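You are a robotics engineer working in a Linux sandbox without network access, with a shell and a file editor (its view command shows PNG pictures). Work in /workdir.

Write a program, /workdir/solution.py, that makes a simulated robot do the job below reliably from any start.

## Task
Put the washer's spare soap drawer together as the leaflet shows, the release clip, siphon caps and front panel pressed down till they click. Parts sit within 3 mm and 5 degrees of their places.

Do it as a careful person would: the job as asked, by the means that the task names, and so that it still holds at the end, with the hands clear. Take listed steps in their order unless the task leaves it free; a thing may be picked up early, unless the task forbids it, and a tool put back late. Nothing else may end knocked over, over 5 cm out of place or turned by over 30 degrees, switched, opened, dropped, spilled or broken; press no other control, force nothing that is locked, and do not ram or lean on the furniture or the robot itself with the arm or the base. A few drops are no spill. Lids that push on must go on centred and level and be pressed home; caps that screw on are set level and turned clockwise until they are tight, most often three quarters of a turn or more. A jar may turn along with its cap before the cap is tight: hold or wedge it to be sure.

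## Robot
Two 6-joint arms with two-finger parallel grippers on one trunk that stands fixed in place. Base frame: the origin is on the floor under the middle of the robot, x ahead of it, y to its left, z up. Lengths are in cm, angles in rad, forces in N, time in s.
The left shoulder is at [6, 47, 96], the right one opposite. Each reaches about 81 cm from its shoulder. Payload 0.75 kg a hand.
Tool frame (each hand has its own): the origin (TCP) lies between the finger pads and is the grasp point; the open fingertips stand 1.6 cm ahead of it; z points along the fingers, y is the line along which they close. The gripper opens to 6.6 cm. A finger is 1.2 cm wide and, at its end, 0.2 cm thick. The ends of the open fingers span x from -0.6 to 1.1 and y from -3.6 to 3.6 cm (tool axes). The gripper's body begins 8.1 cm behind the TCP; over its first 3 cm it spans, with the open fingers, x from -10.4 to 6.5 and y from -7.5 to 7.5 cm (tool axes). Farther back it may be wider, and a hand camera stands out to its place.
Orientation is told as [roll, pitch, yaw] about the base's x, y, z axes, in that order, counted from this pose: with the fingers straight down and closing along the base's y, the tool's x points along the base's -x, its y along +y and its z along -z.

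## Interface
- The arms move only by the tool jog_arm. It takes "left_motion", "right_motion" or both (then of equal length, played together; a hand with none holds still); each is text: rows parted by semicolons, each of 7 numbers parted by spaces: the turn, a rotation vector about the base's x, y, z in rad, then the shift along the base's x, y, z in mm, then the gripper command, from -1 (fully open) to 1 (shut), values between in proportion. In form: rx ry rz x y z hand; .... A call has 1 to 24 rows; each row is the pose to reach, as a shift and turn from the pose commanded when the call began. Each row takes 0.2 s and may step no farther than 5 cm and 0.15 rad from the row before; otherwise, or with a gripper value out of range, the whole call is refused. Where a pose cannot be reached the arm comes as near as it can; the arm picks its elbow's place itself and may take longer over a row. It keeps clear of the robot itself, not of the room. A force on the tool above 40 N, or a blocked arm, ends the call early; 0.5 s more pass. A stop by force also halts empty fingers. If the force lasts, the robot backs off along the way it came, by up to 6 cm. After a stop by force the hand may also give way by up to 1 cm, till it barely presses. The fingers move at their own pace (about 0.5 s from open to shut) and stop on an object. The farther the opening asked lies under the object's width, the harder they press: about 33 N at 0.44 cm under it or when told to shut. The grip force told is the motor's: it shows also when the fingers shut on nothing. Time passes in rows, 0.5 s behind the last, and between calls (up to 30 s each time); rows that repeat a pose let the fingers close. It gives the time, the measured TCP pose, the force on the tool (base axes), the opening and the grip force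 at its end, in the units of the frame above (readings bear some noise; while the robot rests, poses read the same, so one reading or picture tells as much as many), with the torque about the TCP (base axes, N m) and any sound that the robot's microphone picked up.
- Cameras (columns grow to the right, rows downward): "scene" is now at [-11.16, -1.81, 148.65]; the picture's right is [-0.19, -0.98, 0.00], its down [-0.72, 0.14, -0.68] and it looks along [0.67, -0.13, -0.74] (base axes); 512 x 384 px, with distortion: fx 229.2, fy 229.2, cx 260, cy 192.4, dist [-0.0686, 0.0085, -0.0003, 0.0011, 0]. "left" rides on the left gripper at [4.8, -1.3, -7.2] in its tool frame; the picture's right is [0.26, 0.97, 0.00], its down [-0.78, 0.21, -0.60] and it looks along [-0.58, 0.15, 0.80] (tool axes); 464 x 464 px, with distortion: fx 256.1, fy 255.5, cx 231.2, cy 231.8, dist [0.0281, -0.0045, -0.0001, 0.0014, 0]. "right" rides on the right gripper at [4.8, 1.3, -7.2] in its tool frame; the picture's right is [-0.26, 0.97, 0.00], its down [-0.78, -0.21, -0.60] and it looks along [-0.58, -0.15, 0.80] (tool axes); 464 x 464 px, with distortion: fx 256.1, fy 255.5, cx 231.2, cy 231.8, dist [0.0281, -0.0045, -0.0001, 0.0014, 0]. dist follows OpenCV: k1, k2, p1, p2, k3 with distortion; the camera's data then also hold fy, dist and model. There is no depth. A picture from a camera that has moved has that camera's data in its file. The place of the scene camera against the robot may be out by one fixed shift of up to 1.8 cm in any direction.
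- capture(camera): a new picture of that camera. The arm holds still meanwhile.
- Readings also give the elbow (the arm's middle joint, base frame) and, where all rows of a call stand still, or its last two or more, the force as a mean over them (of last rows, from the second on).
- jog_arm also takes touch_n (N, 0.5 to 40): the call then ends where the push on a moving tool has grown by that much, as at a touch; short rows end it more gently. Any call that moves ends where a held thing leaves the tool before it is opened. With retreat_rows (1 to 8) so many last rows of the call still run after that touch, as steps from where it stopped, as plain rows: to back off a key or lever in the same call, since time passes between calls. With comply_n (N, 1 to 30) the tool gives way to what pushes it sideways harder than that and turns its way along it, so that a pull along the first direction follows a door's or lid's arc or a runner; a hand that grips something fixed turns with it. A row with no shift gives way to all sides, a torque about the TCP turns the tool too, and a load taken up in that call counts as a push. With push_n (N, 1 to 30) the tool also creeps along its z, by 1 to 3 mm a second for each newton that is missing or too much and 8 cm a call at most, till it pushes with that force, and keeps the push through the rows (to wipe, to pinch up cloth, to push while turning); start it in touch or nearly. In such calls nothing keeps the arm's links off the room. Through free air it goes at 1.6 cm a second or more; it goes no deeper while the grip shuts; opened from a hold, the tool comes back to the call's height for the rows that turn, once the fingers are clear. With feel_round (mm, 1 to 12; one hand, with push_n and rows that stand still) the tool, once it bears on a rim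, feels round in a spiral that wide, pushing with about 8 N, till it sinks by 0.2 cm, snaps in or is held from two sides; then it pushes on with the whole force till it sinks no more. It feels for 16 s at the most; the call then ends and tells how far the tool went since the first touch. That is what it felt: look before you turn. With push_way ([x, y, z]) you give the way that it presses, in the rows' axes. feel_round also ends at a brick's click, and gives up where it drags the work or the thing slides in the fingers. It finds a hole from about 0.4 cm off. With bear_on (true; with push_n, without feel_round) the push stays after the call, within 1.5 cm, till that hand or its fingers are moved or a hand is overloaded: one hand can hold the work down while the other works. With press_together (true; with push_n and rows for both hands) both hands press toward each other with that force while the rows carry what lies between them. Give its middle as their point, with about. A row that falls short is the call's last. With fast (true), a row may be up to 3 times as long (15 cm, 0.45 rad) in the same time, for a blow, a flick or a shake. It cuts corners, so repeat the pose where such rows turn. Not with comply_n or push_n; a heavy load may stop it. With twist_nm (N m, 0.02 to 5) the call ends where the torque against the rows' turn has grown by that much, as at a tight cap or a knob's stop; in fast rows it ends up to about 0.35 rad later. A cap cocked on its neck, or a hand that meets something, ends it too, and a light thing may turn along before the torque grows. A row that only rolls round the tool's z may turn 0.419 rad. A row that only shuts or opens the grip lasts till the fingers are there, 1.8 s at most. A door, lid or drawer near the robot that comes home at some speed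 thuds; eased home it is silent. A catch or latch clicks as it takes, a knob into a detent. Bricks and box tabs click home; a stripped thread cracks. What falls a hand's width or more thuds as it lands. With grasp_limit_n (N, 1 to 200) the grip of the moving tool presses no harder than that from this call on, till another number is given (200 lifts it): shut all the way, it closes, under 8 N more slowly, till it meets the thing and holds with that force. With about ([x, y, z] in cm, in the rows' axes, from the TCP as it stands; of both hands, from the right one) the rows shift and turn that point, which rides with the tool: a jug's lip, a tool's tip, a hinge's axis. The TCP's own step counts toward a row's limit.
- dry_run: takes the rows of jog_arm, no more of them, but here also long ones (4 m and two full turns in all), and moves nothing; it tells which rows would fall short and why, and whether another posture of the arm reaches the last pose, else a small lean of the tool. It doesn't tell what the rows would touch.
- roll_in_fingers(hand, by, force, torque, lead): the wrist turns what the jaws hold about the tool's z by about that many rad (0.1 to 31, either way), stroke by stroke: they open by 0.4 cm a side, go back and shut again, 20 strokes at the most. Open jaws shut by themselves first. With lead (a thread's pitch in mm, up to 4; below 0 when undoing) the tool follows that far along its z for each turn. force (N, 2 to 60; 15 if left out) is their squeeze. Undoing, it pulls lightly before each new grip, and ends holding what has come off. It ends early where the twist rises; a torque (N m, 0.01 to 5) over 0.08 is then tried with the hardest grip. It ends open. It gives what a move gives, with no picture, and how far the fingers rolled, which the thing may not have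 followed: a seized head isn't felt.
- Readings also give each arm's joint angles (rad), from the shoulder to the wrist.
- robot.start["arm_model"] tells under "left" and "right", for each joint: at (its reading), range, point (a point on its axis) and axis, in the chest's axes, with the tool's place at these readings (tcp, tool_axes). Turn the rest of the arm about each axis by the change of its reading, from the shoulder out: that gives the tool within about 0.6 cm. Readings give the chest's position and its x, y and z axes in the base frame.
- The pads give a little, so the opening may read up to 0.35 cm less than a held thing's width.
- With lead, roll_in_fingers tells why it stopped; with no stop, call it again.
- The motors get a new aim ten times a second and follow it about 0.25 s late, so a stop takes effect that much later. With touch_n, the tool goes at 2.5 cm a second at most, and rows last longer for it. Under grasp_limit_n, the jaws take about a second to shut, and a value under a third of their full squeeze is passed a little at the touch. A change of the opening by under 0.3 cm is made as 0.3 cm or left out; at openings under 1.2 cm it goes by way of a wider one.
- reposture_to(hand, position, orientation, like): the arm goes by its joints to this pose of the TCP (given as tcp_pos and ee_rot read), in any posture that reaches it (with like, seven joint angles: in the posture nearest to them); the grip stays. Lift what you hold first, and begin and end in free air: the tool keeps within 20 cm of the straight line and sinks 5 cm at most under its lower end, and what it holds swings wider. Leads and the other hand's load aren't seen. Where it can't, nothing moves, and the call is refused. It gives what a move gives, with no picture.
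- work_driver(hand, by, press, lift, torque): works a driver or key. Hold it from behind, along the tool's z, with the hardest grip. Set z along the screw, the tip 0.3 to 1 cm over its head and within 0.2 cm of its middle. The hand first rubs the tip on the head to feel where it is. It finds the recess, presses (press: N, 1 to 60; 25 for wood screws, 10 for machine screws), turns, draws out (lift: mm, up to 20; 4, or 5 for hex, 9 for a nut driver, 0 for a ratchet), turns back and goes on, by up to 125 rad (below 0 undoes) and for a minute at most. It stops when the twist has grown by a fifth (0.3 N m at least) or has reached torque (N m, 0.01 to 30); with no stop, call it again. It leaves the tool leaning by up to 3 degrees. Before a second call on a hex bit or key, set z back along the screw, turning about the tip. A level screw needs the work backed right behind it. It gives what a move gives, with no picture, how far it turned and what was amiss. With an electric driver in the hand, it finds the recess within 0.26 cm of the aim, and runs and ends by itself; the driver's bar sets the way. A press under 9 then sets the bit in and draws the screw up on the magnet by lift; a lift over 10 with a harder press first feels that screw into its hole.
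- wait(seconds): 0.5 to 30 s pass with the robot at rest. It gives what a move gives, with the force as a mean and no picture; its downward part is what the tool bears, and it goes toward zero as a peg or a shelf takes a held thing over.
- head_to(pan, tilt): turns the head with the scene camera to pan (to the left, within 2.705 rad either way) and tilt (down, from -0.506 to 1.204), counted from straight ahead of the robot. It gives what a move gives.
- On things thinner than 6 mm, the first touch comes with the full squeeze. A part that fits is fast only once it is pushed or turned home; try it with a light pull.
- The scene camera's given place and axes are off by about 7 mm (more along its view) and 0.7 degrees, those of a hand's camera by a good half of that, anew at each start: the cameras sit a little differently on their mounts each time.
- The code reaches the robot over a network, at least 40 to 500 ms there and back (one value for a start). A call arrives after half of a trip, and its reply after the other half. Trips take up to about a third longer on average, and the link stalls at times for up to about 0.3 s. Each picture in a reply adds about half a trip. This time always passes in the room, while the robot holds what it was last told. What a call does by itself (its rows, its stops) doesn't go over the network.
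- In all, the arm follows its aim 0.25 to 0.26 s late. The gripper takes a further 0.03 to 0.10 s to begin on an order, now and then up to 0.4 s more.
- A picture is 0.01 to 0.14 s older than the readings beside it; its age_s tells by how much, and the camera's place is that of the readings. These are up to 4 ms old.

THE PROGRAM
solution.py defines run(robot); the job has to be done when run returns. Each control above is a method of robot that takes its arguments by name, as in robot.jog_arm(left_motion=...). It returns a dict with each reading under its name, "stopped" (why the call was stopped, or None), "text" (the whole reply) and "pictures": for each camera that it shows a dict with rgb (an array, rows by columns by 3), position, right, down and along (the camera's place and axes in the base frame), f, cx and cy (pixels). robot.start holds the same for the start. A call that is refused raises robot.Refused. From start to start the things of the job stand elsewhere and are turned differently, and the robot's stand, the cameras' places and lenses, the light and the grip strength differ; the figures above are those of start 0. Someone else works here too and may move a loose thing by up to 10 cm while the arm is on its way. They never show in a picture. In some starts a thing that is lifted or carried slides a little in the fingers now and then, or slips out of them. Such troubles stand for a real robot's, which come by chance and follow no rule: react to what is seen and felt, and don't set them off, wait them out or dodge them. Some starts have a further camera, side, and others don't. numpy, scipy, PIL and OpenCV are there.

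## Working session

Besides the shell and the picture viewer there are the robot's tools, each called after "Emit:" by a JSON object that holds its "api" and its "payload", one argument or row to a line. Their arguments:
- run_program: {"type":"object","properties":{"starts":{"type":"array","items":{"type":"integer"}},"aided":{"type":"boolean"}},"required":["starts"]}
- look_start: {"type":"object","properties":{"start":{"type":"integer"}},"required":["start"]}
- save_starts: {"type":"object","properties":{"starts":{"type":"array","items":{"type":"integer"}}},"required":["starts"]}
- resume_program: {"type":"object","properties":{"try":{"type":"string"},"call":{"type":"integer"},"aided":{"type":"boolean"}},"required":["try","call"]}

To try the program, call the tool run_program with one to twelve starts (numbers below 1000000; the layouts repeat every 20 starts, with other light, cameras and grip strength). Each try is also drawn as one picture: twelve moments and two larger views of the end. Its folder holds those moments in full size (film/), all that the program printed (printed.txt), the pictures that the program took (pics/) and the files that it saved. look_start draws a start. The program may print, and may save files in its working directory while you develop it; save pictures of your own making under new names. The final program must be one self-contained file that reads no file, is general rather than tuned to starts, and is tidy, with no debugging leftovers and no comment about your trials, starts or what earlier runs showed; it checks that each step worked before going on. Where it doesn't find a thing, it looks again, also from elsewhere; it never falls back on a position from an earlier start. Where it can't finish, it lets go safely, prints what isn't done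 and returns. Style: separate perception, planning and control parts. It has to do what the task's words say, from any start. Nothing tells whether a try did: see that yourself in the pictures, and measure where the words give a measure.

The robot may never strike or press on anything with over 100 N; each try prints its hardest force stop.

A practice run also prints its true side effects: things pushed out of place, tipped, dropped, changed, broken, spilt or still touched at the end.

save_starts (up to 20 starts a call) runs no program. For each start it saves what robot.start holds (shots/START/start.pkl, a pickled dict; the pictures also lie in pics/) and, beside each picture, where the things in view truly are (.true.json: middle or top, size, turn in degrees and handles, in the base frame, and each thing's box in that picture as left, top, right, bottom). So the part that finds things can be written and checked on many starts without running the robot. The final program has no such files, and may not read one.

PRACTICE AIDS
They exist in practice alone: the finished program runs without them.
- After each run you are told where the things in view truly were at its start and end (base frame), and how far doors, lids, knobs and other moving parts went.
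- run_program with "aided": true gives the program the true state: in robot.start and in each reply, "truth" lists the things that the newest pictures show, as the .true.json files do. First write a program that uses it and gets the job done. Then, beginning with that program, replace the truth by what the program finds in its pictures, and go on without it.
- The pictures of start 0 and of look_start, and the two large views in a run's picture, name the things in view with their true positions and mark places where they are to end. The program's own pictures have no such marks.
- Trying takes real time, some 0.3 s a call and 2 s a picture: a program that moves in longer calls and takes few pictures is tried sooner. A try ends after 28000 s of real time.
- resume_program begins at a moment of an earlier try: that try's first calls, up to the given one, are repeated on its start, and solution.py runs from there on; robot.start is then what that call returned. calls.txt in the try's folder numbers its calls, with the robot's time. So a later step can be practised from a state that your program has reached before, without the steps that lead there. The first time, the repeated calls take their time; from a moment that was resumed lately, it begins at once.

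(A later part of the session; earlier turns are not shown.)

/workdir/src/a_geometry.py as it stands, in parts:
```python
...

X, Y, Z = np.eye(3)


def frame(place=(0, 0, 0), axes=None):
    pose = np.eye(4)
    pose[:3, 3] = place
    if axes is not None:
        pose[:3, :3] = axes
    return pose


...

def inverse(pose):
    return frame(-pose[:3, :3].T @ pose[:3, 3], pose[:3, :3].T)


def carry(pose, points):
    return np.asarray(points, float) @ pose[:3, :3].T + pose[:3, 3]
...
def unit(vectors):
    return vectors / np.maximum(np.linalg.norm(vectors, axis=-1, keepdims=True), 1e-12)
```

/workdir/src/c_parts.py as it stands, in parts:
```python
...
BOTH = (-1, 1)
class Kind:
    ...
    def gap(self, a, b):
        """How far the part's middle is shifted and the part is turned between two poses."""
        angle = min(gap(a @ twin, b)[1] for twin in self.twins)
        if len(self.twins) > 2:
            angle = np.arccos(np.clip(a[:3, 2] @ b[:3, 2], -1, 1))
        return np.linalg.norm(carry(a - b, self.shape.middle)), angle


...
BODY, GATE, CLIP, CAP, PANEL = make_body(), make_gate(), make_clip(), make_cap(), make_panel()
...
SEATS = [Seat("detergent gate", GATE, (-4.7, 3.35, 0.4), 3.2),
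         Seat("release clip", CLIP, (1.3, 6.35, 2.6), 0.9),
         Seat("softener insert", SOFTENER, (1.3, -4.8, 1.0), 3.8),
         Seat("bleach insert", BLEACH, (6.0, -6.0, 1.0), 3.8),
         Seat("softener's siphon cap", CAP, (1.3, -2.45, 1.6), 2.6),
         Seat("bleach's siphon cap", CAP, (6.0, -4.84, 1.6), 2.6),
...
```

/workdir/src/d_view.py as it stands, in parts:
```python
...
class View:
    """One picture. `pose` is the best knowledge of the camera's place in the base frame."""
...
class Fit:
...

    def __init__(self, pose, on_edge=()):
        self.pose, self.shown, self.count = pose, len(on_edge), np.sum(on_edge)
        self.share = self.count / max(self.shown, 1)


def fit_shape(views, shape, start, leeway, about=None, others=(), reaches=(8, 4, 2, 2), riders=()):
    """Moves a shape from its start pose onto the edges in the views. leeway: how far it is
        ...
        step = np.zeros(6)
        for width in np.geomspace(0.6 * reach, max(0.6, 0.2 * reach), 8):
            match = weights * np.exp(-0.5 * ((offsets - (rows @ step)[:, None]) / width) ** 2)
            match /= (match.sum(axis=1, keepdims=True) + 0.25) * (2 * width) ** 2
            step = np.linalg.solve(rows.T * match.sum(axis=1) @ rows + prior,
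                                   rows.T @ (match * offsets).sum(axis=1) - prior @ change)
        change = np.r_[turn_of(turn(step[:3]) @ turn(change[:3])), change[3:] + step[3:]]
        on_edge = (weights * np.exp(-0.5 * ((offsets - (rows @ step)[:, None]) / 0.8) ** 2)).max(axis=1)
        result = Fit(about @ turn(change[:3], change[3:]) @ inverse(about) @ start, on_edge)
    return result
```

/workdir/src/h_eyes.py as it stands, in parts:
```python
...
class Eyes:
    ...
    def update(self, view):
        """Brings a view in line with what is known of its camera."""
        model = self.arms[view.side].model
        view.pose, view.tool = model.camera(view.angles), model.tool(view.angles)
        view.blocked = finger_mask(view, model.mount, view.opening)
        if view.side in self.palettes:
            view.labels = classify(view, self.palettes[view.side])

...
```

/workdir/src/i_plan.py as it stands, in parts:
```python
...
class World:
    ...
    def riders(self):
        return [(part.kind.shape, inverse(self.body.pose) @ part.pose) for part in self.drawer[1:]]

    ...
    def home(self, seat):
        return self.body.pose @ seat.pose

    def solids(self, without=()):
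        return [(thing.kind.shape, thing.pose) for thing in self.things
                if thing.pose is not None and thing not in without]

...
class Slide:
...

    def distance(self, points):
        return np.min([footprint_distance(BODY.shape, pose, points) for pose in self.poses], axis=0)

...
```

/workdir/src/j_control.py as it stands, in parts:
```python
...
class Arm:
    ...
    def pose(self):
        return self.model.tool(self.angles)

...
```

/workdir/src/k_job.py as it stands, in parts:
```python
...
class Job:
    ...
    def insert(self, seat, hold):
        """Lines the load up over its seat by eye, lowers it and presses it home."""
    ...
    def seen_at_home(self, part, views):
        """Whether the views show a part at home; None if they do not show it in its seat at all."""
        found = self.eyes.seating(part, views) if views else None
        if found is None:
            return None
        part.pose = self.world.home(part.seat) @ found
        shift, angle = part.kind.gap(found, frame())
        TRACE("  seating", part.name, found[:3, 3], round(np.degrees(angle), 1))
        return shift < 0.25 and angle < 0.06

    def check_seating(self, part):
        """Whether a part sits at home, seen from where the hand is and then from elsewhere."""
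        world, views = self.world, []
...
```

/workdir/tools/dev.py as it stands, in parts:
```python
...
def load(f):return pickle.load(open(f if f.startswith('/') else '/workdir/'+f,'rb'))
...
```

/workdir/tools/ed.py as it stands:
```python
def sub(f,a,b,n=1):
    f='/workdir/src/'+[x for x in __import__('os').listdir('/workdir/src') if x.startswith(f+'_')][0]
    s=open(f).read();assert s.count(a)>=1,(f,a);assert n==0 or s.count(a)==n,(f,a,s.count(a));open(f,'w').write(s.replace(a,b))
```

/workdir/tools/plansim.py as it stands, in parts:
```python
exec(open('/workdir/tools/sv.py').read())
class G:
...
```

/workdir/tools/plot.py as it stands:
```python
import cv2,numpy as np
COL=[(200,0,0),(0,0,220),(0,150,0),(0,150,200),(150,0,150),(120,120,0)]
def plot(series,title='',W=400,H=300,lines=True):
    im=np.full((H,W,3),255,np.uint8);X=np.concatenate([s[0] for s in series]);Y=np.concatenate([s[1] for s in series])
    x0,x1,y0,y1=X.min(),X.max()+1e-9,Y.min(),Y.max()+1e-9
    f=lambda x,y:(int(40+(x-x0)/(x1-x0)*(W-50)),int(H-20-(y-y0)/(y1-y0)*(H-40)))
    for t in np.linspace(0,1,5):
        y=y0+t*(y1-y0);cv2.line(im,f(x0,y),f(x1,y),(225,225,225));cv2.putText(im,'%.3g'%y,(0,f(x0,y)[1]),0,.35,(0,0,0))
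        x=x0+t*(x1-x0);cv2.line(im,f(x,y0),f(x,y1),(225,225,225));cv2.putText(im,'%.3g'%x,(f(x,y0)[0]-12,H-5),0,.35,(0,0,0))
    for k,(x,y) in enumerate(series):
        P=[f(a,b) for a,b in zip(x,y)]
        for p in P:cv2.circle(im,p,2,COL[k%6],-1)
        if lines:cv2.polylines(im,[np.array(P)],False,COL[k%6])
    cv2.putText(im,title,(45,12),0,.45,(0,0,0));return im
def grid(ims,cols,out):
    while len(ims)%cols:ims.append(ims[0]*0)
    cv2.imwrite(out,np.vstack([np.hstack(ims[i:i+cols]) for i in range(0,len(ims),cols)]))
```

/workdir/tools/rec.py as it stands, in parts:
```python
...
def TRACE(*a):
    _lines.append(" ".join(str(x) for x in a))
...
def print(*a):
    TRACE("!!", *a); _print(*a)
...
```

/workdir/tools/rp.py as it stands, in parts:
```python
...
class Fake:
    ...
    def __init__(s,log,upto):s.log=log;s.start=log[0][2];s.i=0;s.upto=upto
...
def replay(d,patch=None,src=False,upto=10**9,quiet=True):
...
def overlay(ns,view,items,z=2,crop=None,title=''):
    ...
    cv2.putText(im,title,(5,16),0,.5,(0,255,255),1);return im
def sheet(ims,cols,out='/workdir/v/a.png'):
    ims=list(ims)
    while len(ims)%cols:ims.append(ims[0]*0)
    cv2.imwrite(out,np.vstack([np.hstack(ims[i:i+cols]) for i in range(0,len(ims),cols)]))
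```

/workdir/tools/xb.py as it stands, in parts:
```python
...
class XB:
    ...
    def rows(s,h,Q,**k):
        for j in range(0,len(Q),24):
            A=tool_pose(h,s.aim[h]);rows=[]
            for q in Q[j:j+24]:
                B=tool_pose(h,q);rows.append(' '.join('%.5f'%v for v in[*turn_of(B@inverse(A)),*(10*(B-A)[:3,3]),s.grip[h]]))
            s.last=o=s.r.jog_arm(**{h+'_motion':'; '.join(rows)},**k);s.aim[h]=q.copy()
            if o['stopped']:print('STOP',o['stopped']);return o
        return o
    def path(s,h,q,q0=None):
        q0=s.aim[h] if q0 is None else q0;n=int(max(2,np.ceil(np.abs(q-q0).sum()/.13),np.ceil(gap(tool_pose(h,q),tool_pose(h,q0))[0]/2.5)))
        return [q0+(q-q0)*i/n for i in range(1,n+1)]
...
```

Emit:
{"api": "run_program", "payload": {
  "starts": [21,28,35],
  "aided": true
}}

```text
start 21: the program ran to its end; ended at 758 s after 402 calls; force stops 0; side effects: soap softener is still touched; picture: runs/018_start21/film.png
truly, at the start (base frame, cm): soap drawer body middle [55.5, 11.8, 76.4], turned 3.0 degrees; softener insert middle [39.9, 22.4, 75.9], turned -43.0 degrees; bleach insert middle [34.4, -12.5, 75.9], turned -84.0 degrees; liquid detergent gate middle [40.5, 8.9, 76.8], turned 106.0 degrees; siphon cap middle [43.0, -11.8, 74.9], turned -105.0 degrees; siphon cap middle [53.6, -14.2, 74.9], turned -100.0 degrees; release clip middle [50.5, -3.2, 75.1], turned 90.0 degrees; drawer front panel middle [31.1, 3.4, 75.2], turned 89.0 degrees; almond nougat box middle [35.0, 35.0, 75.3], turned -88.0 degrees; saffron tin middle [49.5, 35.5, 75.2], turned -95.0 degrees; olive soap box middle [34.0, 43.8, 75.7], turned -88.0 degrees
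truly, at the end (base frame, cm): soap drawer body middle [53.4, 15.2, 76.4], turned -8.0 degrees; softener insert middle [26.6, 37.9, 100.6], turned -94.0 degrees; bleach insert middle [34.4, -12.5, 75.9], turned -84.0 degrees; liquid detergent gate middle [49.2, 19.2, 77.2], turned 172.0 degrees; siphon cap middle [43.0, -11.8, 74.9], turned -105.0 degrees; siphon cap middle [53.6, -14.2, 74.9], turned -100.0 degrees; release clip middle [55.5, 21.4, 77.7], turned 172.0 degrees; drawer front panel middle [31.1, 3.4, 75.2], turned 89.0 degrees; olive soap box middle [34.0, 43.8, 75.7], turned -88.0 degrees; almond nougat box middle [35.0, 35.0, 75.3], turned -88.0 degrees; sewing kit tin middle [48.0, 44.0, 75.2], turned -92.0 degrees; saffron tin middle [49.5, 35.5, 75.2], turned -95.0 degrees; brown parcel carton back bottom flap middle [31.6, 62.5, 75.2], turned to 0.0 degrees (shut 90.0, open 0.0); brown parcel carton back wall middle [41.0, 62.5, 75.2], turned to 178.0 degrees (shut 90.0, open 0.0); brown parcel carton back top flap middle [50.4, 62.5, 75.2], turned to 0.0 degrees (shut 90.0, open 0.0)
truly, parts that move: brown parcel carton right top flap turns from 90 (shut) to 0 (open) degrees: -0 at the start, -0 to -0 on the way, -0 at the end; brown parcel carton back top flap turns from 90 (shut) to 0 (open) degrees: 0 at the start, 0 to 0 on the way, 0 at the end; brown parcel carton right wall turns from 90 (shut) to 0 (open) degrees: 2 at the start, 2 to 2 on the way, 2 at the end; brown parcel carton back wall turns from 90 (shut) to 0 (open) degrees: 178 at the start, 178 to 178 on the way, 178 at the end; brown parcel carton back bottom flap turns from 90 (shut) to 0 (open) degrees: 0 at the start, 0 to 0 on the way, 0 at the end
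softener insert: the drawer's body is no longer there
softener insert: the drawer's body is no longer there
softener insert: the drawer's body is no longer there
softener insert: the drawer's body is no longer there
softener insert: the drawer's body is no longer there
softener insert: the drawer's body is no longer there
softener insert: the drawer's body is not to be seen
Stopping: the softener insert could not be put in. Not done: softener insert, bleach insert, softener's siphon cap, bleach's siphon cap, front panel.
calls 403 pics 71 cpu 65

start 28: the program ran to its end; ended at 563 s after 322 calls; force stops 0; side effects: soap siphon0 is still touched; picture: runs/018_start28/film.png
truly, at the start (base frame, cm): soap drawer body middle [57.0, 1.9, 76.4], turned -99.0 degrees; softener insert middle [53.9, 20.6, 75.9], turned -75.0 degrees; bleach insert middle [44.9, -18.6, 75.9], turned -166.0 degrees; liquid detergent gate middle [32.5, 14.4, 76.8], turned 88.0 degrees; siphon cap middle [55.0, -13.9, 76.4], turned 0.0 degrees; siphon cap middle [57.9, -20.1, 76.4], turned -33.0 degrees; release clip middle [60.0, -15.2, 75.1], turned 142.0 degrees; drawer front panel middle [39.4, -0.5, 75.2], turned 89.0 degrees; almond nougat box middle [40.0, 30.0, 75.3], turned -88.0 degrees; olive soap box middle [39.0, 38.8, 75.7], turned -88.0 degrees; saffron tin middle [54.5, 30.5, 75.2], turned -95.0 degrees; sewing kit tin middle [53.0, 39.0, 75.2], turned -92.0 degrees
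truly, at the end (base frame, cm): soap drawer body middle [44.6, 7.2, 76.4], turned -97.0 degrees; softener insert middle [39.6, 6.4, 76.9], turned -97.0 degrees; bleach insert middle [37.9, 1.9, 76.9], turned -97.0 degrees; liquid detergent gate middle [48.5, 11.5, 77.2], turned -97.0 degrees; siphon cap middle [24.9, -38.4, 101.4], turned -2.0 degrees; siphon cap middle [57.9, -20.1, 76.4], turned -33.0 degrees; release clip middle [50.7, 5.1, 77.7], turned 83.0 degrees; drawer front panel middle [33.2, -12.2, 75.2], turned 91.0 degrees; olive soap box middle [39.0, 38.8, 75.7], turned -88.0 degrees; almond nougat box middle [40.0, 30.0, 75.3], turned -88.0 degrees; brown parcel carton back bottom flap middle [36.6, 57.5, 75.2], turned to 0.0 degrees (shut 90.0, open 0.0); sewing kit tin middle [53.0, 39.0, 75.2], turned -92.0 degrees; brown parcel carton back wall middle [46.0, 57.5, 75.2], turned to 178.0 degrees (shut 90.0, open 0.0); saffron tin middle [54.5, 30.5, 75.2], turned -95.0 degrees; brown parcel carton back top flap middle [55.4, 57.5, 75.2], turned to 0.0 degrees (shut 90.0, open 0.0)
truly, parts that move: brown parcel carton right top flap turns from 90 (shut) to 0 (open) degrees: -0 at the start, -0 to -0 on the way, -0 at the end; brown parcel carton back top flap turns from 90 (shut) to 0 (open) degrees: 0 at the start, 0 to 0 on the way, 0 at the end; brown parcel carton back wall turns from 90 (shut) to 0 (open) degrees: 178 at the start, 178 to 178 on the way, 178 at the end; brown parcel carton back bottom flap turns from 90 (shut) to 0 (open) degrees: 0 at the start, 0 to 0 on the way, 0 at the end; brown parcel carton right wall turns from 90 (shut) to 0 (open) degrees: 2 at the start, 2 to 2 on the way, 2 at the end; brown parcel carton right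 bottom flap turns from 90 (shut) to 0 (open) degrees: -0 at the start, -0 to -0 on the way, -0 at the end
softener's siphon cap: the drawer's body is no longer there
softener's siphon cap: the drawer's body is not to be seen
softener's siphon cap: the drawer's body is not to be seen
softener's siphon cap: the drawer's body is not to be seen
softener's siphon cap: the drawer's body is not to be seen
softener's siphon cap: the drawer's body is not to be seen
softener's siphon cap: the drawer's body is not to be seen
Stopping: the softener's siphon cap could not be put in. Not done: softener's siphon cap, bleach's siphon cap, front panel.
calls 323 pics 62 cpu 71

start 35: the program ran to its end; ended at 560 s after 317 calls; force stops 0; side effects: soap siphon1 is still touched; picture: runs/018_start35/film.png
truly, at the start (base frame, cm): soap drawer body middle [50.2, 17.5, 76.4], turned -90.0 degrees; softener insert middle [26.8, 21.4, 75.9], turned 18.0 degrees; bleach insert middle [39.6, -4.8, 75.9], turned 82.0 degrees; liquid detergent gate middle [43.5, 35.5, 76.8], turned -116.0 degrees; siphon cap middle [48.1, 3.7, 76.4], turned -31.0 degrees; siphon cap middle [53.4, 2.2, 74.9], turned -68.0 degrees; release clip middle [60.4, 4.5, 75.1], turned 152.0 degrees; drawer front panel middle [34.4, 12.3, 75.2], turned 87.0 degrees; almond nougat box middle [35.0, 45.0, 75.3], turned -88.0 degrees; saffron tin middle [49.5, 45.5, 75.2], turned -95.0 degrees; olive soap box middle [34.0, 53.8, 75.7], turned -88.0 degrees; sewing kit tin middle [48.0, 54.0, 75.2], turned -92.0 degrees
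truly, at the end (base frame, cm): soap drawer body middle [49.9, 23.5, 76.4], turned -90.0 degrees; softener insert middle [45.1, 22.2, 76.9], turned -90.0 degrees; bleach insert middle [44.0, 17.5, 76.9], turned -90.0 degrees; liquid detergent gate middle [53.2, 28.2, 77.2], turned -90.0 degrees; siphon cap middle [47.4, 22.2, 78.0], turned -150.0 degrees; siphon cap middle [25.2, 37.4, 100.9], turned -113.0 degrees; release clip middle [56.3, 22.2, 77.7], turned 89.0 degrees; drawer front panel middle [34.4, 12.3, 75.2], turned 87.0 degrees; almond nougat box middle [35.0, 45.0, 75.3], turned -88.0 degrees; olive soap box middle [34.0, 53.8, 75.7], turned -88.0 degrees; saffron tin middle [49.5, 45.5, 75.2], turned -95.0 degrees; sewing kit tin middle [48.0, 54.0, 75.2], turned -92.0 degrees
truly, parts that move: brown parcel carton right top flap turns from 90 (shut) to 0 (open) degrees: -0 at the start, -0 to -0 on the way, -0 at the end; brown parcel carton right wall turns from 90 (shut) to 0 (open) degrees: 2 at the start, 2 to 2 on the way, 2 at the end; brown parcel carton right bottom flap turns from 90 (shut) to 0 (open) degrees: -0 at the start, -0 to -0 on the way, -0 at the end; brown parcel carton back wall turns from 90 (shut) to 0 (open) degrees: 178 at the start, 178 to 178 on the way, 178 at the end; brown parcel carton back top flap turns from 90 (shut) to 0 (open) degrees: 0 at the start, 0 to 0 on the way, 0 at the end; brown parcel carton back bottom flap turns from 90 (shut) to 0 (open) degrees: 0 at the start, 0 to 0 on the way, 0 at the end
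bleach's siphon cap: the drawer's body is no longer there
bleach's siphon cap: there is no place for the siphon cap
bleach's siphon cap: there is no place for the siphon cap
bleach's siphon cap: there is no place for the siphon cap
bleach's siphon cap: there is no place for the siphon cap
bleach's siphon cap: there is no place for the siphon cap
bleach's siphon cap: there is no place for the siphon cap
Stopping: the bleach's siphon cap could not be put in. Not done: bleach's siphon cap, front panel.
calls 318 pics 59 cpu 57
```

```bash
cd /workdir; for n in 21 28 35; do echo == $n; grep -v "^    \[\|held" runs/018_start$n/trace.txt | cut -c1-130 | awk '/!!/&&!f{f=NR} {a[NR]=$0} END{for(i=f-14;i<f+16;i++)print a[i]}'; done
```

```text
== 21
  body 0.58 684 [ 0.02  0.06 -0.01] [ 0. -0. -0.]
  seating [(np.float64(0.1), np.float64(0.7), 248), (np.float64(0.11), np.float64(0.7), 248)]
  seating release clip [-0.05  0.17  0.1 ] 0.4
softener insert [('l', 20, 4.3), ('l', 20, 4.3)] t 352.7
# 162 pic
   settle 2 0.7
  grasp [-0.01  0.06 -0.04] opening 4.16 4.3
# 173 pic
# 176 pic
  body 0.52 473 [-0.02  0.01  0.04] [-0.   -0.   -0.01]
  miss [-0.    0.13  5.93] [ 0.96 -0.62 -0.26]
   settle 3 0.8
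# 180 pic
  body 0.49 524 [-0.02  0.03 -0.01] [ 0.02 -0.03  0.01]
!! softener insert: the drawer's body is no longer there
# 183 pic
  body 0.77 383 [ 0.01 -0.    0.01] [-0.  0.  0.]
body search False [54.46 14.6  73.73]
# 186 pic
   settle 1 0.8
  down [ 0.1  -0.08  0.18]
softener insert [('l', 20, 4.3), ('l', 20, 4.3)] t 415.8
# 197 pic
   settle 2 0.7
  grasp [-0.04 -0.06  0.05] opening 4.16 4.3
# 208 pic
# 212 pic
  body 0.53 584 [-0.02 -0.03 -0.02] [ 0.   -0.   -0.01]
  miss [-0.14  0.18  5.99] [ 0.5   0.12 -0.09]
   settle 4 0.6
== 28
# 257 pic
   settle 1 1.0
  grasp [ 0.03 -0.01 -0.09] opening 1.64 1.8
# 268 pic
# 271 pic
  body 0.68 798 [-0.03  0.12  0.03] [0.01 0.   0.  ]
  miss [ 0.17 -0.3   4.93] [-0.19 -0.39 -0.08]
   settle 13 0.7
# 285 pic
  body 0.51 525 [-0.04 -0.08  0.01] [-0.01  0.04 -0.04]
  miss [ 0.05 -0.11  2.93] [-1.18 -0.77 -0.77]
   settle 14 7.8
# 300 pic
  body 0.25 233 [-0.11 -0.37 -0.17] [0.11 0.37 0.17]
!! softener's siphon cap: the drawer's body is no longer there
# 303 pic
  body 0.36 496 [-0.01 -0.08  0.12] [ 0.01  0.08 -0.12]
body search True [45.57  7.64 73.79]
# 305 pic
  body 0.25 55 [ 0.25  0.24 -0.01] [-0.25 -0.24  0.01]
body search True [45.57  7.64 73.79]
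# 307 pic
body search True [45.57  7.64 73.79]
!! softener's siphon cap: the drawer's body is not to be seen
# 309 pic
body search True [45.57  7.64 73.79]
!! softener's siphon cap: the drawer's body is not to be seen
# 311 pic
body search True [45.57  7.64 73.79]
!! softener's siphon cap: the drawer's body is not to be seen
== 35
# 266 pic
   settle 1 0.3
  grasp [-0.01  0.12  0.02] opening 1.65 1.8
# 276 pic
# 279 pic
  body 0.63 595 [ 0.04  0.05 -0.03] [ 0.01 -0.    0.01]
  miss [-0.03 -0.26  5.16] [ 0.05 -0.2   0.25]
   settle 14 3.4
# 294 pic
  body 0.52 433 [ 0.01 -0.01  0.01] [ 0.  0. -0.]
  miss [-0.1  -0.35  3.68] [ 0.11 -0.18  1.83]
   settle 14 11.4
# 309 pic
  body 0.48 501 [-0.01  0.01 -0.01] [ 0.01 -0.01  0.01]
!! bleach's siphon cap: the drawer's body is no longer there
# 311 pic
  body 0.33 799 [-0.   -0.    0.02] [ 0.    0.   -0.02]
body search True [50.42 23.47 73.73]
# 313 pic
  body 0.19 489 [-0.06 -0.27 -0.05] [0.06 0.27 0.05]
body search True [50.42 23.47 73.73]
# 315 pic
  body 0.54 578 [-0.07  0.12 -0.01] [ 0.   -0.01  0.  ]
body search False [50.46 23.41 73.68]
!! bleach's siphon cap: there is no place for the siphon cap
!! bleach's siphon cap: there is no place for the siphon cap
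!! bleach's siphon cap: there is no place for the siphon cap
!! bleach's siphon cap: there is no place for the siphon cap
!! bleach's siphon cap: there is no place for the siphon cap
!! bleach's siphon cap: there is no place for the siphon cap
```

```bash
cd /workdir; cat > tools/seeb.py <<'E'
"""seeb.py run call call ... : overlay of all things at these captures (after the following track)"""
import sys;sys.path.insert(0,'/workdir/tools')
from rp import *
ims=[];want=list(map(int,sys.argv[2:]))
def patch(ns):
    E=ns['Eyes'];l0=E.look;F=ns['Link'];c0=F.call;st={}
    def flush():
        if 'v' in st:
            w=ns['job'].world;ims.append(overlay(ns,st.pop('v'),w.solids(),z=1.5 if len(want)>2 else 2,title=str(st['i'])))
    def look(s,arm):
        v=l0(s,arm)
        if ns['fake'].i in want:st.update(v=v,i=ns['fake'].i)
        return v
    def call(s,*a,**k):flush();return c0(s,*a,**k)
    E.look=look;F.call=call
ns=replay(sys.argv[1],patch,upto=max(want)+2)
sheet(ims,min(3,len(ims)) if len(ims)!=4 else 2,os.environ.get('OUT','/workdir/v/a.png'))
E
export OMP_NUM_THREADS=1; (OUT=v/b.png python3 tools/seeb.py 018_start21 176 180 183 & python3 tools/seeb.py 018_start35 294 309 311; wait); python3 -c "
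import cv2,numpy as np;cv2.imwrite('v/a.png',np.vstack([cv2.imread('v/b.png'),cv2.imread('v/a.png')]))"
```

```text
replay: End('end at 185')
replay: End('end at 313')
```

View /workdir/v/a.png

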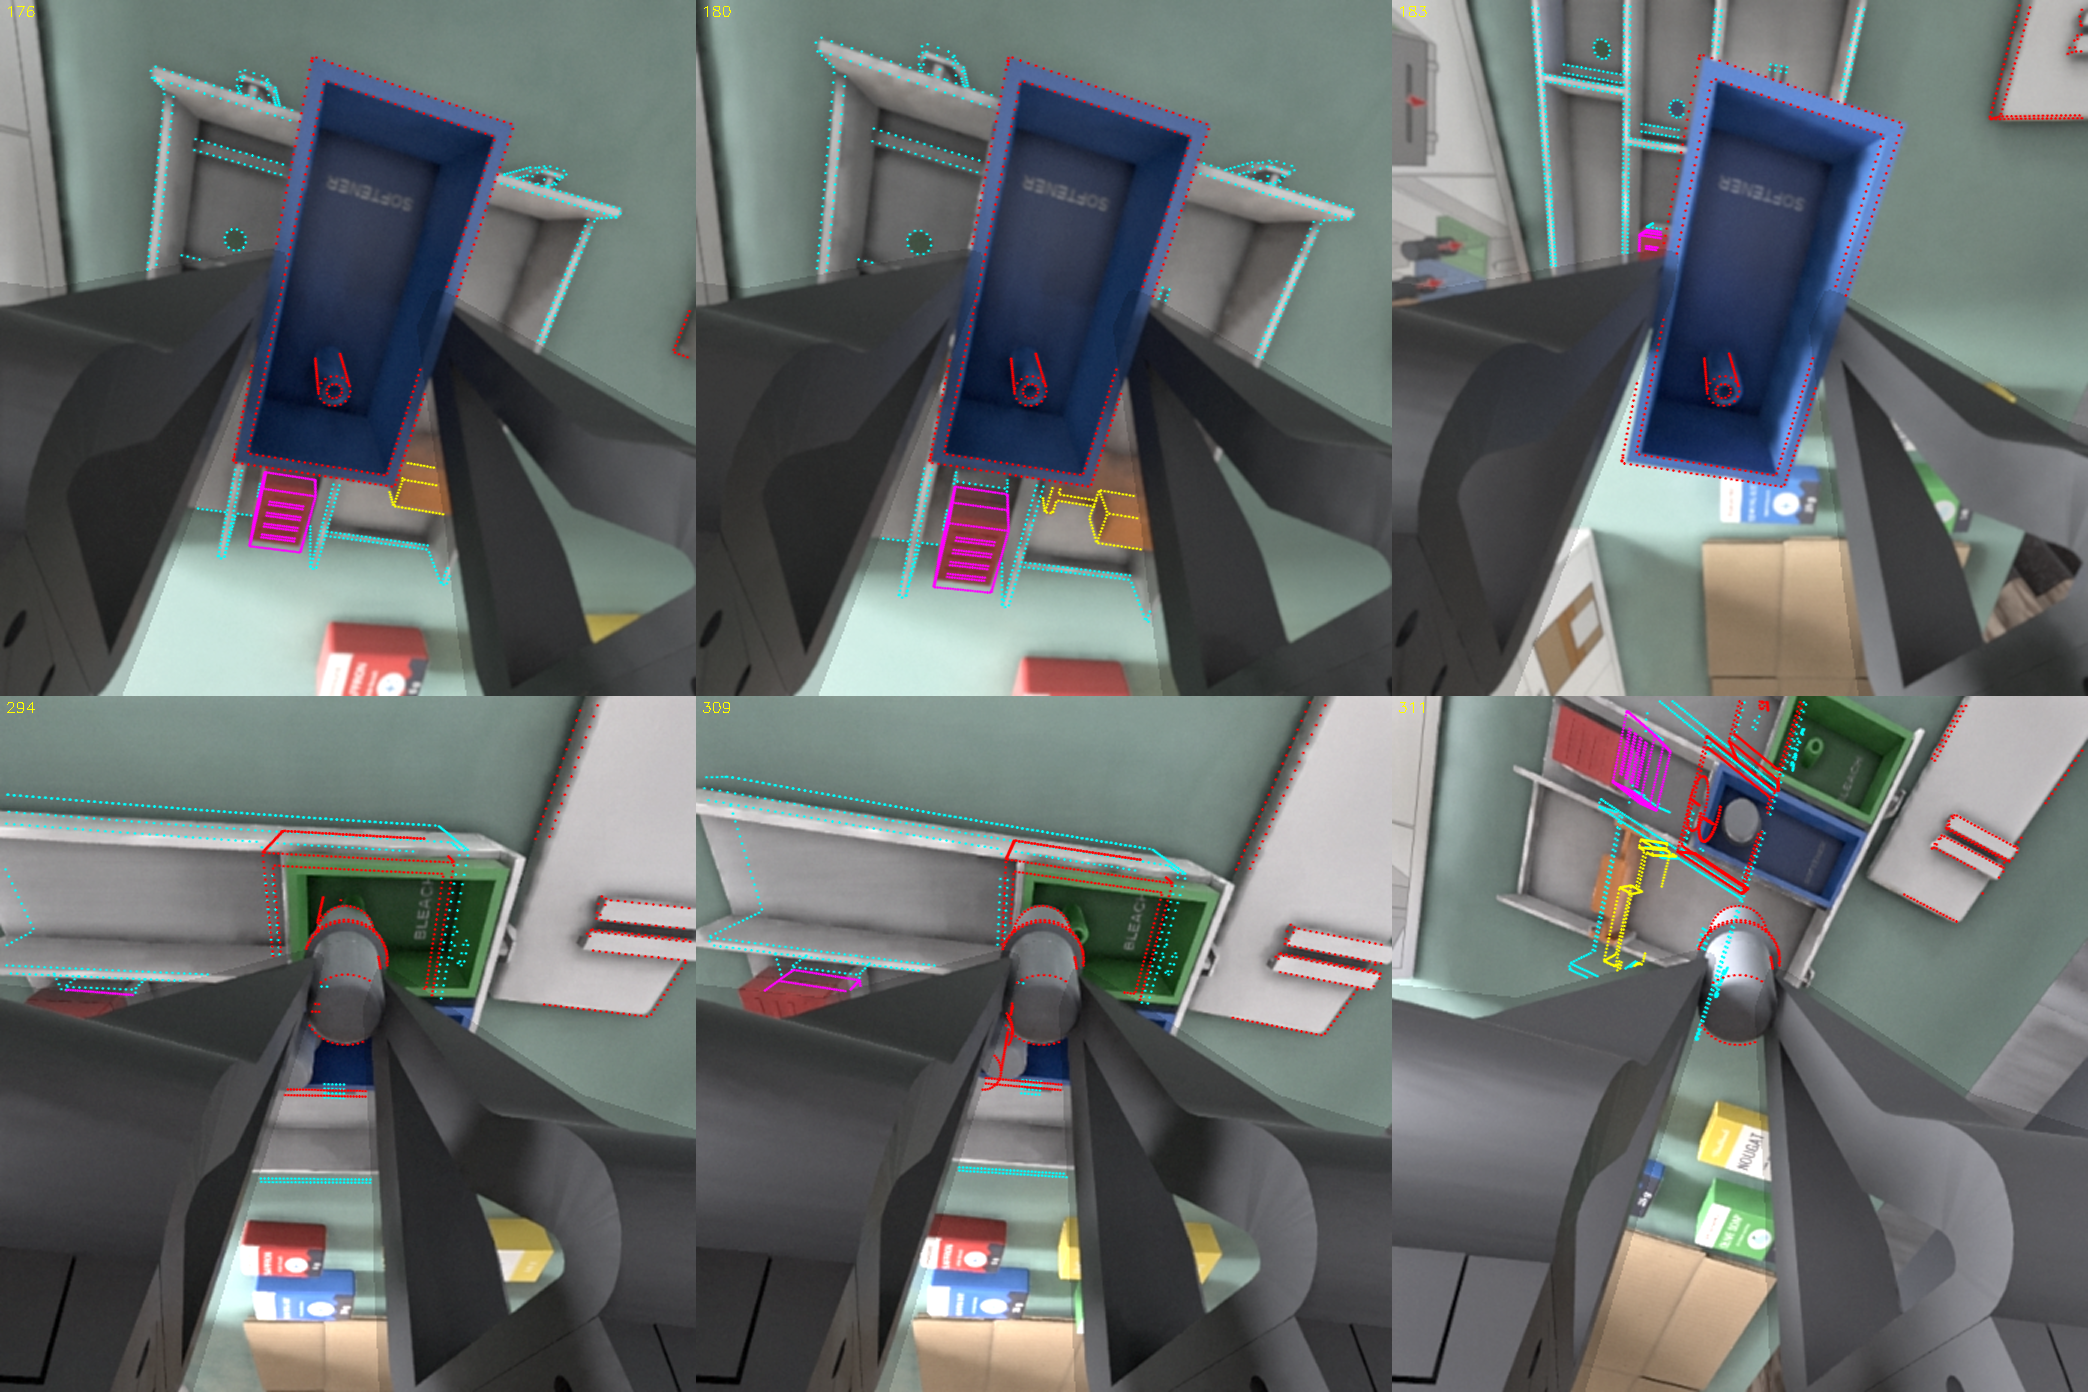

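```bash
cd /workdir; python3 - <<'E'
import sys;sys.path.insert(0,'/workdir/tools')
from ed import sub
sub('a','''def inverse(pose):
    return frame(-pose[:3, :3].T @ pose[:3, 3], pose[:3, :3].T)


''','')
sub('a','X, Y, Z = np.eye(3)\n','X, Y, Z = np.eye(3)\ninverse = np.linalg.inv\n')
sub('b','''    def distance(self, points):''','''    def thinned(self, step):
        """The same shape with its edge points about that far apart."""
        other, stride = copy.copy(self), round(step / self.step)
        other.points, other.tangents, other.pale = self.points[::stride], self.tangents[::stride], self.pale[::stride]
        other.step = step
        return other

    def distance(self, points):''')
sub('i','[(part.kind.shape, inverse(self.body.pose) @ part.pose) for','[(part.kind.shape.thinned(0.3), inverse(self.body.pose) @ part.pose) for')
sub('k','''        part.pose = self.world.home(part.seat) @ found
        shift, angle = part.kind.gap(found, frame())
        TRACE("  seating", part.name, found[:3, 3], round(np.degrees(angle), 1))
        return shift < 0.25 and angle < 0.06
''','''        shift, angle = part.kind.gap(found, frame())
        TRACE("  seating", part.name, found[:3, 3], round(np.degrees(angle), 1))
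        at_home = shift < 0.25 and angle < 0.06
        part.pose = self.world.home(part.seat) @ (frame() if at_home else found)
        return at_home
''')
sub('d','''    def __init__(self, pose, on_edge=()):
        self.pose, self.shown, self.count = pose, len(on_edge), np.sum(on_edge)
        self.share = self.count / max(self.shown, 1)
''','''    def __init__(self, pose, on_edge=np.zeros(0), rates=np.zeros((0, 3))):
        self.pose, self.shown, self.count = pose, len(on_edge), on_edge.sum()
        self.share = self.count / max(self.shown, 1)
        self.on_edge, self.rates = on_edge, rates

    def weakest_share(self):
        """The share among the points that would tell a shift, along the level way where it is least."""
        ways = np.radians(range(0, 180, 15))
        telling = (unit(self.rates[:, :2]) @ (np.cos(ways), np.sin(ways))) ** 4
        return np.min((self.on_edge @ telling + 3) / (telling.sum(axis=0) + 6))
''')
sub('d','@ start, on_edge)','@ start, on_edge, rows[:, 3:])')
E
cat > /tmp/g1.py <<'E'
# gather (view, world state) at track_body calls
import sys;sys.path.insert(0,'/workdir/tools')
from rp import *
out=[]
def patch(ns):
    E=ns['Eyes'];t0=E.track_body
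    def tb(s,view,least=None):
        r=t0(s,view) if least is None else t0(s,view,least)
        w=s.world;R=w.body.pose[:3,:3]
        if abs(R@R.T-np.eye(3)).max()<2e-4:
            T=[t for t in ns['fake'].log[ns['fake'].i][2].get('truth',{}).get('things',[]) if 'body' in t['name']] if isinstance(ns['fake'].log[ns['fake'].i][2].get('truth'),dict) else None
            out.append(dict(run=d,i=ns['fake'].i,ok=r,pic=ns['fake'].log[ns['fake'].i][2]['pictures'][view.side],pose=view.pose.copy(),blocked=view.blocked,table=w.table,things=[(None if t.pose is None else t.pose.copy(),ns['SEATS'].index(t.seat) if t.seat else None) for t in w.things],truth=ns['fake'].log[ns['fake'].i][2].get('truth')))
        return r
    E.track_body=tb
for d in sys.argv[2:]:ns=replay(d,patch)
pickle.dump(out,open(sys.argv[1],'wb'));print(len(out))
E
export OMP_NUM_THREADS=1; (python3 /tmp/g1.py /tmp/tb1.pkl 017_start3 017_start5 017_start16 & python3 /tmp/g1.py /tmp/tb2.pkl 018_start21 018_start28 018_start35; wait); python3 -c "
import pickle;o=pickle.load(open('/tmp/tb1.pkl','rb'));print(str(o[3]['truth'])[:900])"
```

```text
56
319
[{'name': 'soap drawer body', 'centre': [49.1, 7.1, 76.4], 'size': [17.0, 20.7, 4.8], 'yaw': -87.0, 'tilt': 0, 'foot_top_z': [74.0, 78.8]}, {'name': 'softener insert', 'centre': [42.0, 25.6, 75.9], 'size': [4.3, 9.0, 3.8], 'yaw': 54.0, 'tilt': 0, 'foot_top_z': [74.0, 77.8]}, {'name': 'bleach insert', 'centre': [31.1, 18.1, 75.9], 'size': [4.3, 6.6, 3.8], 'yaw': -136.0, 'tilt': 0, 'foot_top_z': [74.0, 77.8]}, {'name': 'liquid detergent gate', 'centre': [52.2, 12.0, 77.2], 'size': [6.9, 1.6, 5.6], 'yaw': 93.0, 'tilt': 0, 'foot_top_z': [74.4, 80.0]}, {'name': 'siphon cap', 'centre': [53.4, -4.7, 76.4], 'size': [1.8, 1.8, 4.8], 'yaw': 18.0, 'tilt': 0, 'foot_top_z':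 [74.0, 78.8]}, {'name': 'siphon cap', 'centre': [46.4, -16.9, 76.4], 'size': [1.8, 1.8, 4.8], 'yaw': -20.0, 'tilt': 0, 'foot_top_z': [74.0, 78.8]}, {'name': 'release clip', 'centre': [62.2, -16.2, 75.1], 'size': [2.4, 3.2, 2.2], '
```

```bash
cd /workdir; cat > /tmp/g2.py <<'E'
import sys;A=sys.argv[1:]
exec(open('/workdir/tools/dev.py').read())
D=load(A[0]);rng=np.random.default_rng(0);R=[]
for run in sorted({d['run'] for d in D}):
    E=[d for d in D if d['run']==run]
    for d in E:
        t=[t for t in d['truth'] if 'body' in t['name']];d['off']=np.array(t[0]['centre'][:2])-d['things'][0][0][:2,3] if t else np.full(2,np.nan)
    med=np.nanmedian([d['off'] for d in E if d['ok']],axis=0)
    for d in E:
        if not np.linalg.norm(d['off']-med)<0.7:continue
        v=View(d['pic']);v.pose=d['pose'];v.blocked=d['blocked'];w=World();w.table=d['table']
        for th,(p,s) in zip(w.things,d['things']):
            th.pose=p;th.seat=None if s is None else SEATS[s]
            if th.seat:th.pose=w.home(th.seat)
        B=w.body.pose;row=[]
        for k in range(3):
            sh=B if k==0 else B@frame(rng.uniform(1.5,7)*rng.choice(BOTH)*(Y if k==1 else X))
            fits=[fit_shape([v],BODY.shape,sh,[0.004,0.004,0.04,0.5,0.5,0.08],None,w.solids(w.drawer),r,w.riders) for r in ((4,2,2),(14,8,4,2,2))]
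            f=max(fits,key=lambda f:f.count);row+=[f.shown,f.share,f.weakest_share(),gap(f.pose,B)[0]]
        R.append((run,d['i'],len(w.drawer),*row))
pickle.dump(R,open(A[1],'wb'))
E
export OMP_NUM_THREADS=1; (python3 /tmp/g2.py /tmp/tb1.pkl /tmp/r1.pkl & python3 /tmp/g2.py /tmp/tb2.pkl /tmp/r2.pkl; wait); cat > /tmp/g3.py <<'E'
import pickle,numpy as np
np.set_printoptions(precision=2,suppress=True,linewidth=200)
R=pickle.load(open('/tmp/r1.pkl','rb'))+pickle.load(open('/tmp/r2.pkl','rb'));M=np.array([r[3:] for r in R]);print(len(M))
P=[0,1,3,10,50,90,97,99,100]
print('true shown',np.percentile(M[:,0],P));print('true share',np.percentile(M[:,1],P));print('true weakest',np.percentile(M[:,2],P))
F=np.r_[M[:,4:8],M[:,8:12]];F=F[(F[:,3]>0.6)&(F[:,0]>=80)];print(len(F));print('false share',np.percentile(F[:,1],P));print('false weakest',np.percentile(F[:,2],P))
for i in np.argsort(M[:,2])[:14]:print(R[i][:3],M[i,:4])
print(F[np.argsort(-F[:,2])[:10]])
E
python3 /tmp/g3.py
```

```text
354
true shown [ 137.    177.06  198.    341.7   786.   1147.4  1172.23 1240.04 1493.  ]
true share [0.17 0.17 0.18 0.26 0.66 0.82 0.87 0.9  0.94]
true weakest [0.09 0.15 0.15 0.23 0.59 0.75 0.79 0.82 0.85]
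700
false share [0.03 0.07 0.08 0.1  0.2  0.37 0.44 0.53 0.65]
false weakest [0.02 0.03 0.04 0.06 0.09 0.19 0.26 0.35 0.41]
('017_start3', 399, 7) [942.     0.2    0.09   0.15]
('017_start5', 341, 4) [1176.      0.17    0.14    0.07]
('017_start5', 299, 4) [1148.      0.17    0.14    0.02]
('017_start5', 313, 4) [1170.      0.17    0.14    0.12]
('017_start5', 327, 4) [1167.      0.18    0.15    0.04]
('017_start5', 635, 4) [1174.      0.18    0.15    0.05]
('017_start5', 369, 4) [1162.      0.18    0.15    0.12]
('017_start5', 285, 4) [1151.      0.17    0.15    0.15]
('017_start5', 565, 4) [1165.      0.17    0.15    0.12]
('017_start5', 495, 4) [1155.      0.18    0.15    0.04]
('017_start5', 523, 4) [1140.      0.19    0.15    0.02]
('017_start5', 621, 4) [1164.      0.18    0.15    0.09]
('017_start5', 551, 4) [1167.      0.18    0.16    0.07]
('017_start5', 397, 4) [1162.      0.18    0.16    0.07]
[[279.     0.52   0.41   7.32]
 [283.     0.44   0.38   7.33]
 [301.     0.4    0.38   7.33]
 [617.     0.42   0.37   4.7 ]
 [164.     0.51   0.37   5.04]
 [449.     0.42   0.36   2.45]
 [273.     0.42   0.35   7.68]
 [788.     0.39   0.35   4.69]
 [812.     0.39   0.34   4.71]
 [432.     0.48   0.33   4.39]]
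```

```bash
cd /workdir; cat >> /tmp/g3.py <<'E'
print()
for i in np.argsort(M[:,2]):
    if M[i,2]<0.47 and not(R[i][0]=='017_start5' and M[i,0]>700):print(R[i][:3],M[i,:4])
E
python3 /tmp/g3.py | tail -n +33
```

```text
('017_start3', 399, 7) [942.     0.2    0.09   0.15]
('017_start16', 624, 6) [897.     0.33   0.2    0.14]
('017_start3', 402, 7) [860.     0.4    0.24   0.06]
('017_start16', 353, 6) [478.     0.3    0.25   0.11]
('017_start3', 416, 7) [1257.      0.34    0.26    0.01]
('017_start16', 355, 6) [617.     0.46   0.36   0.02]
```

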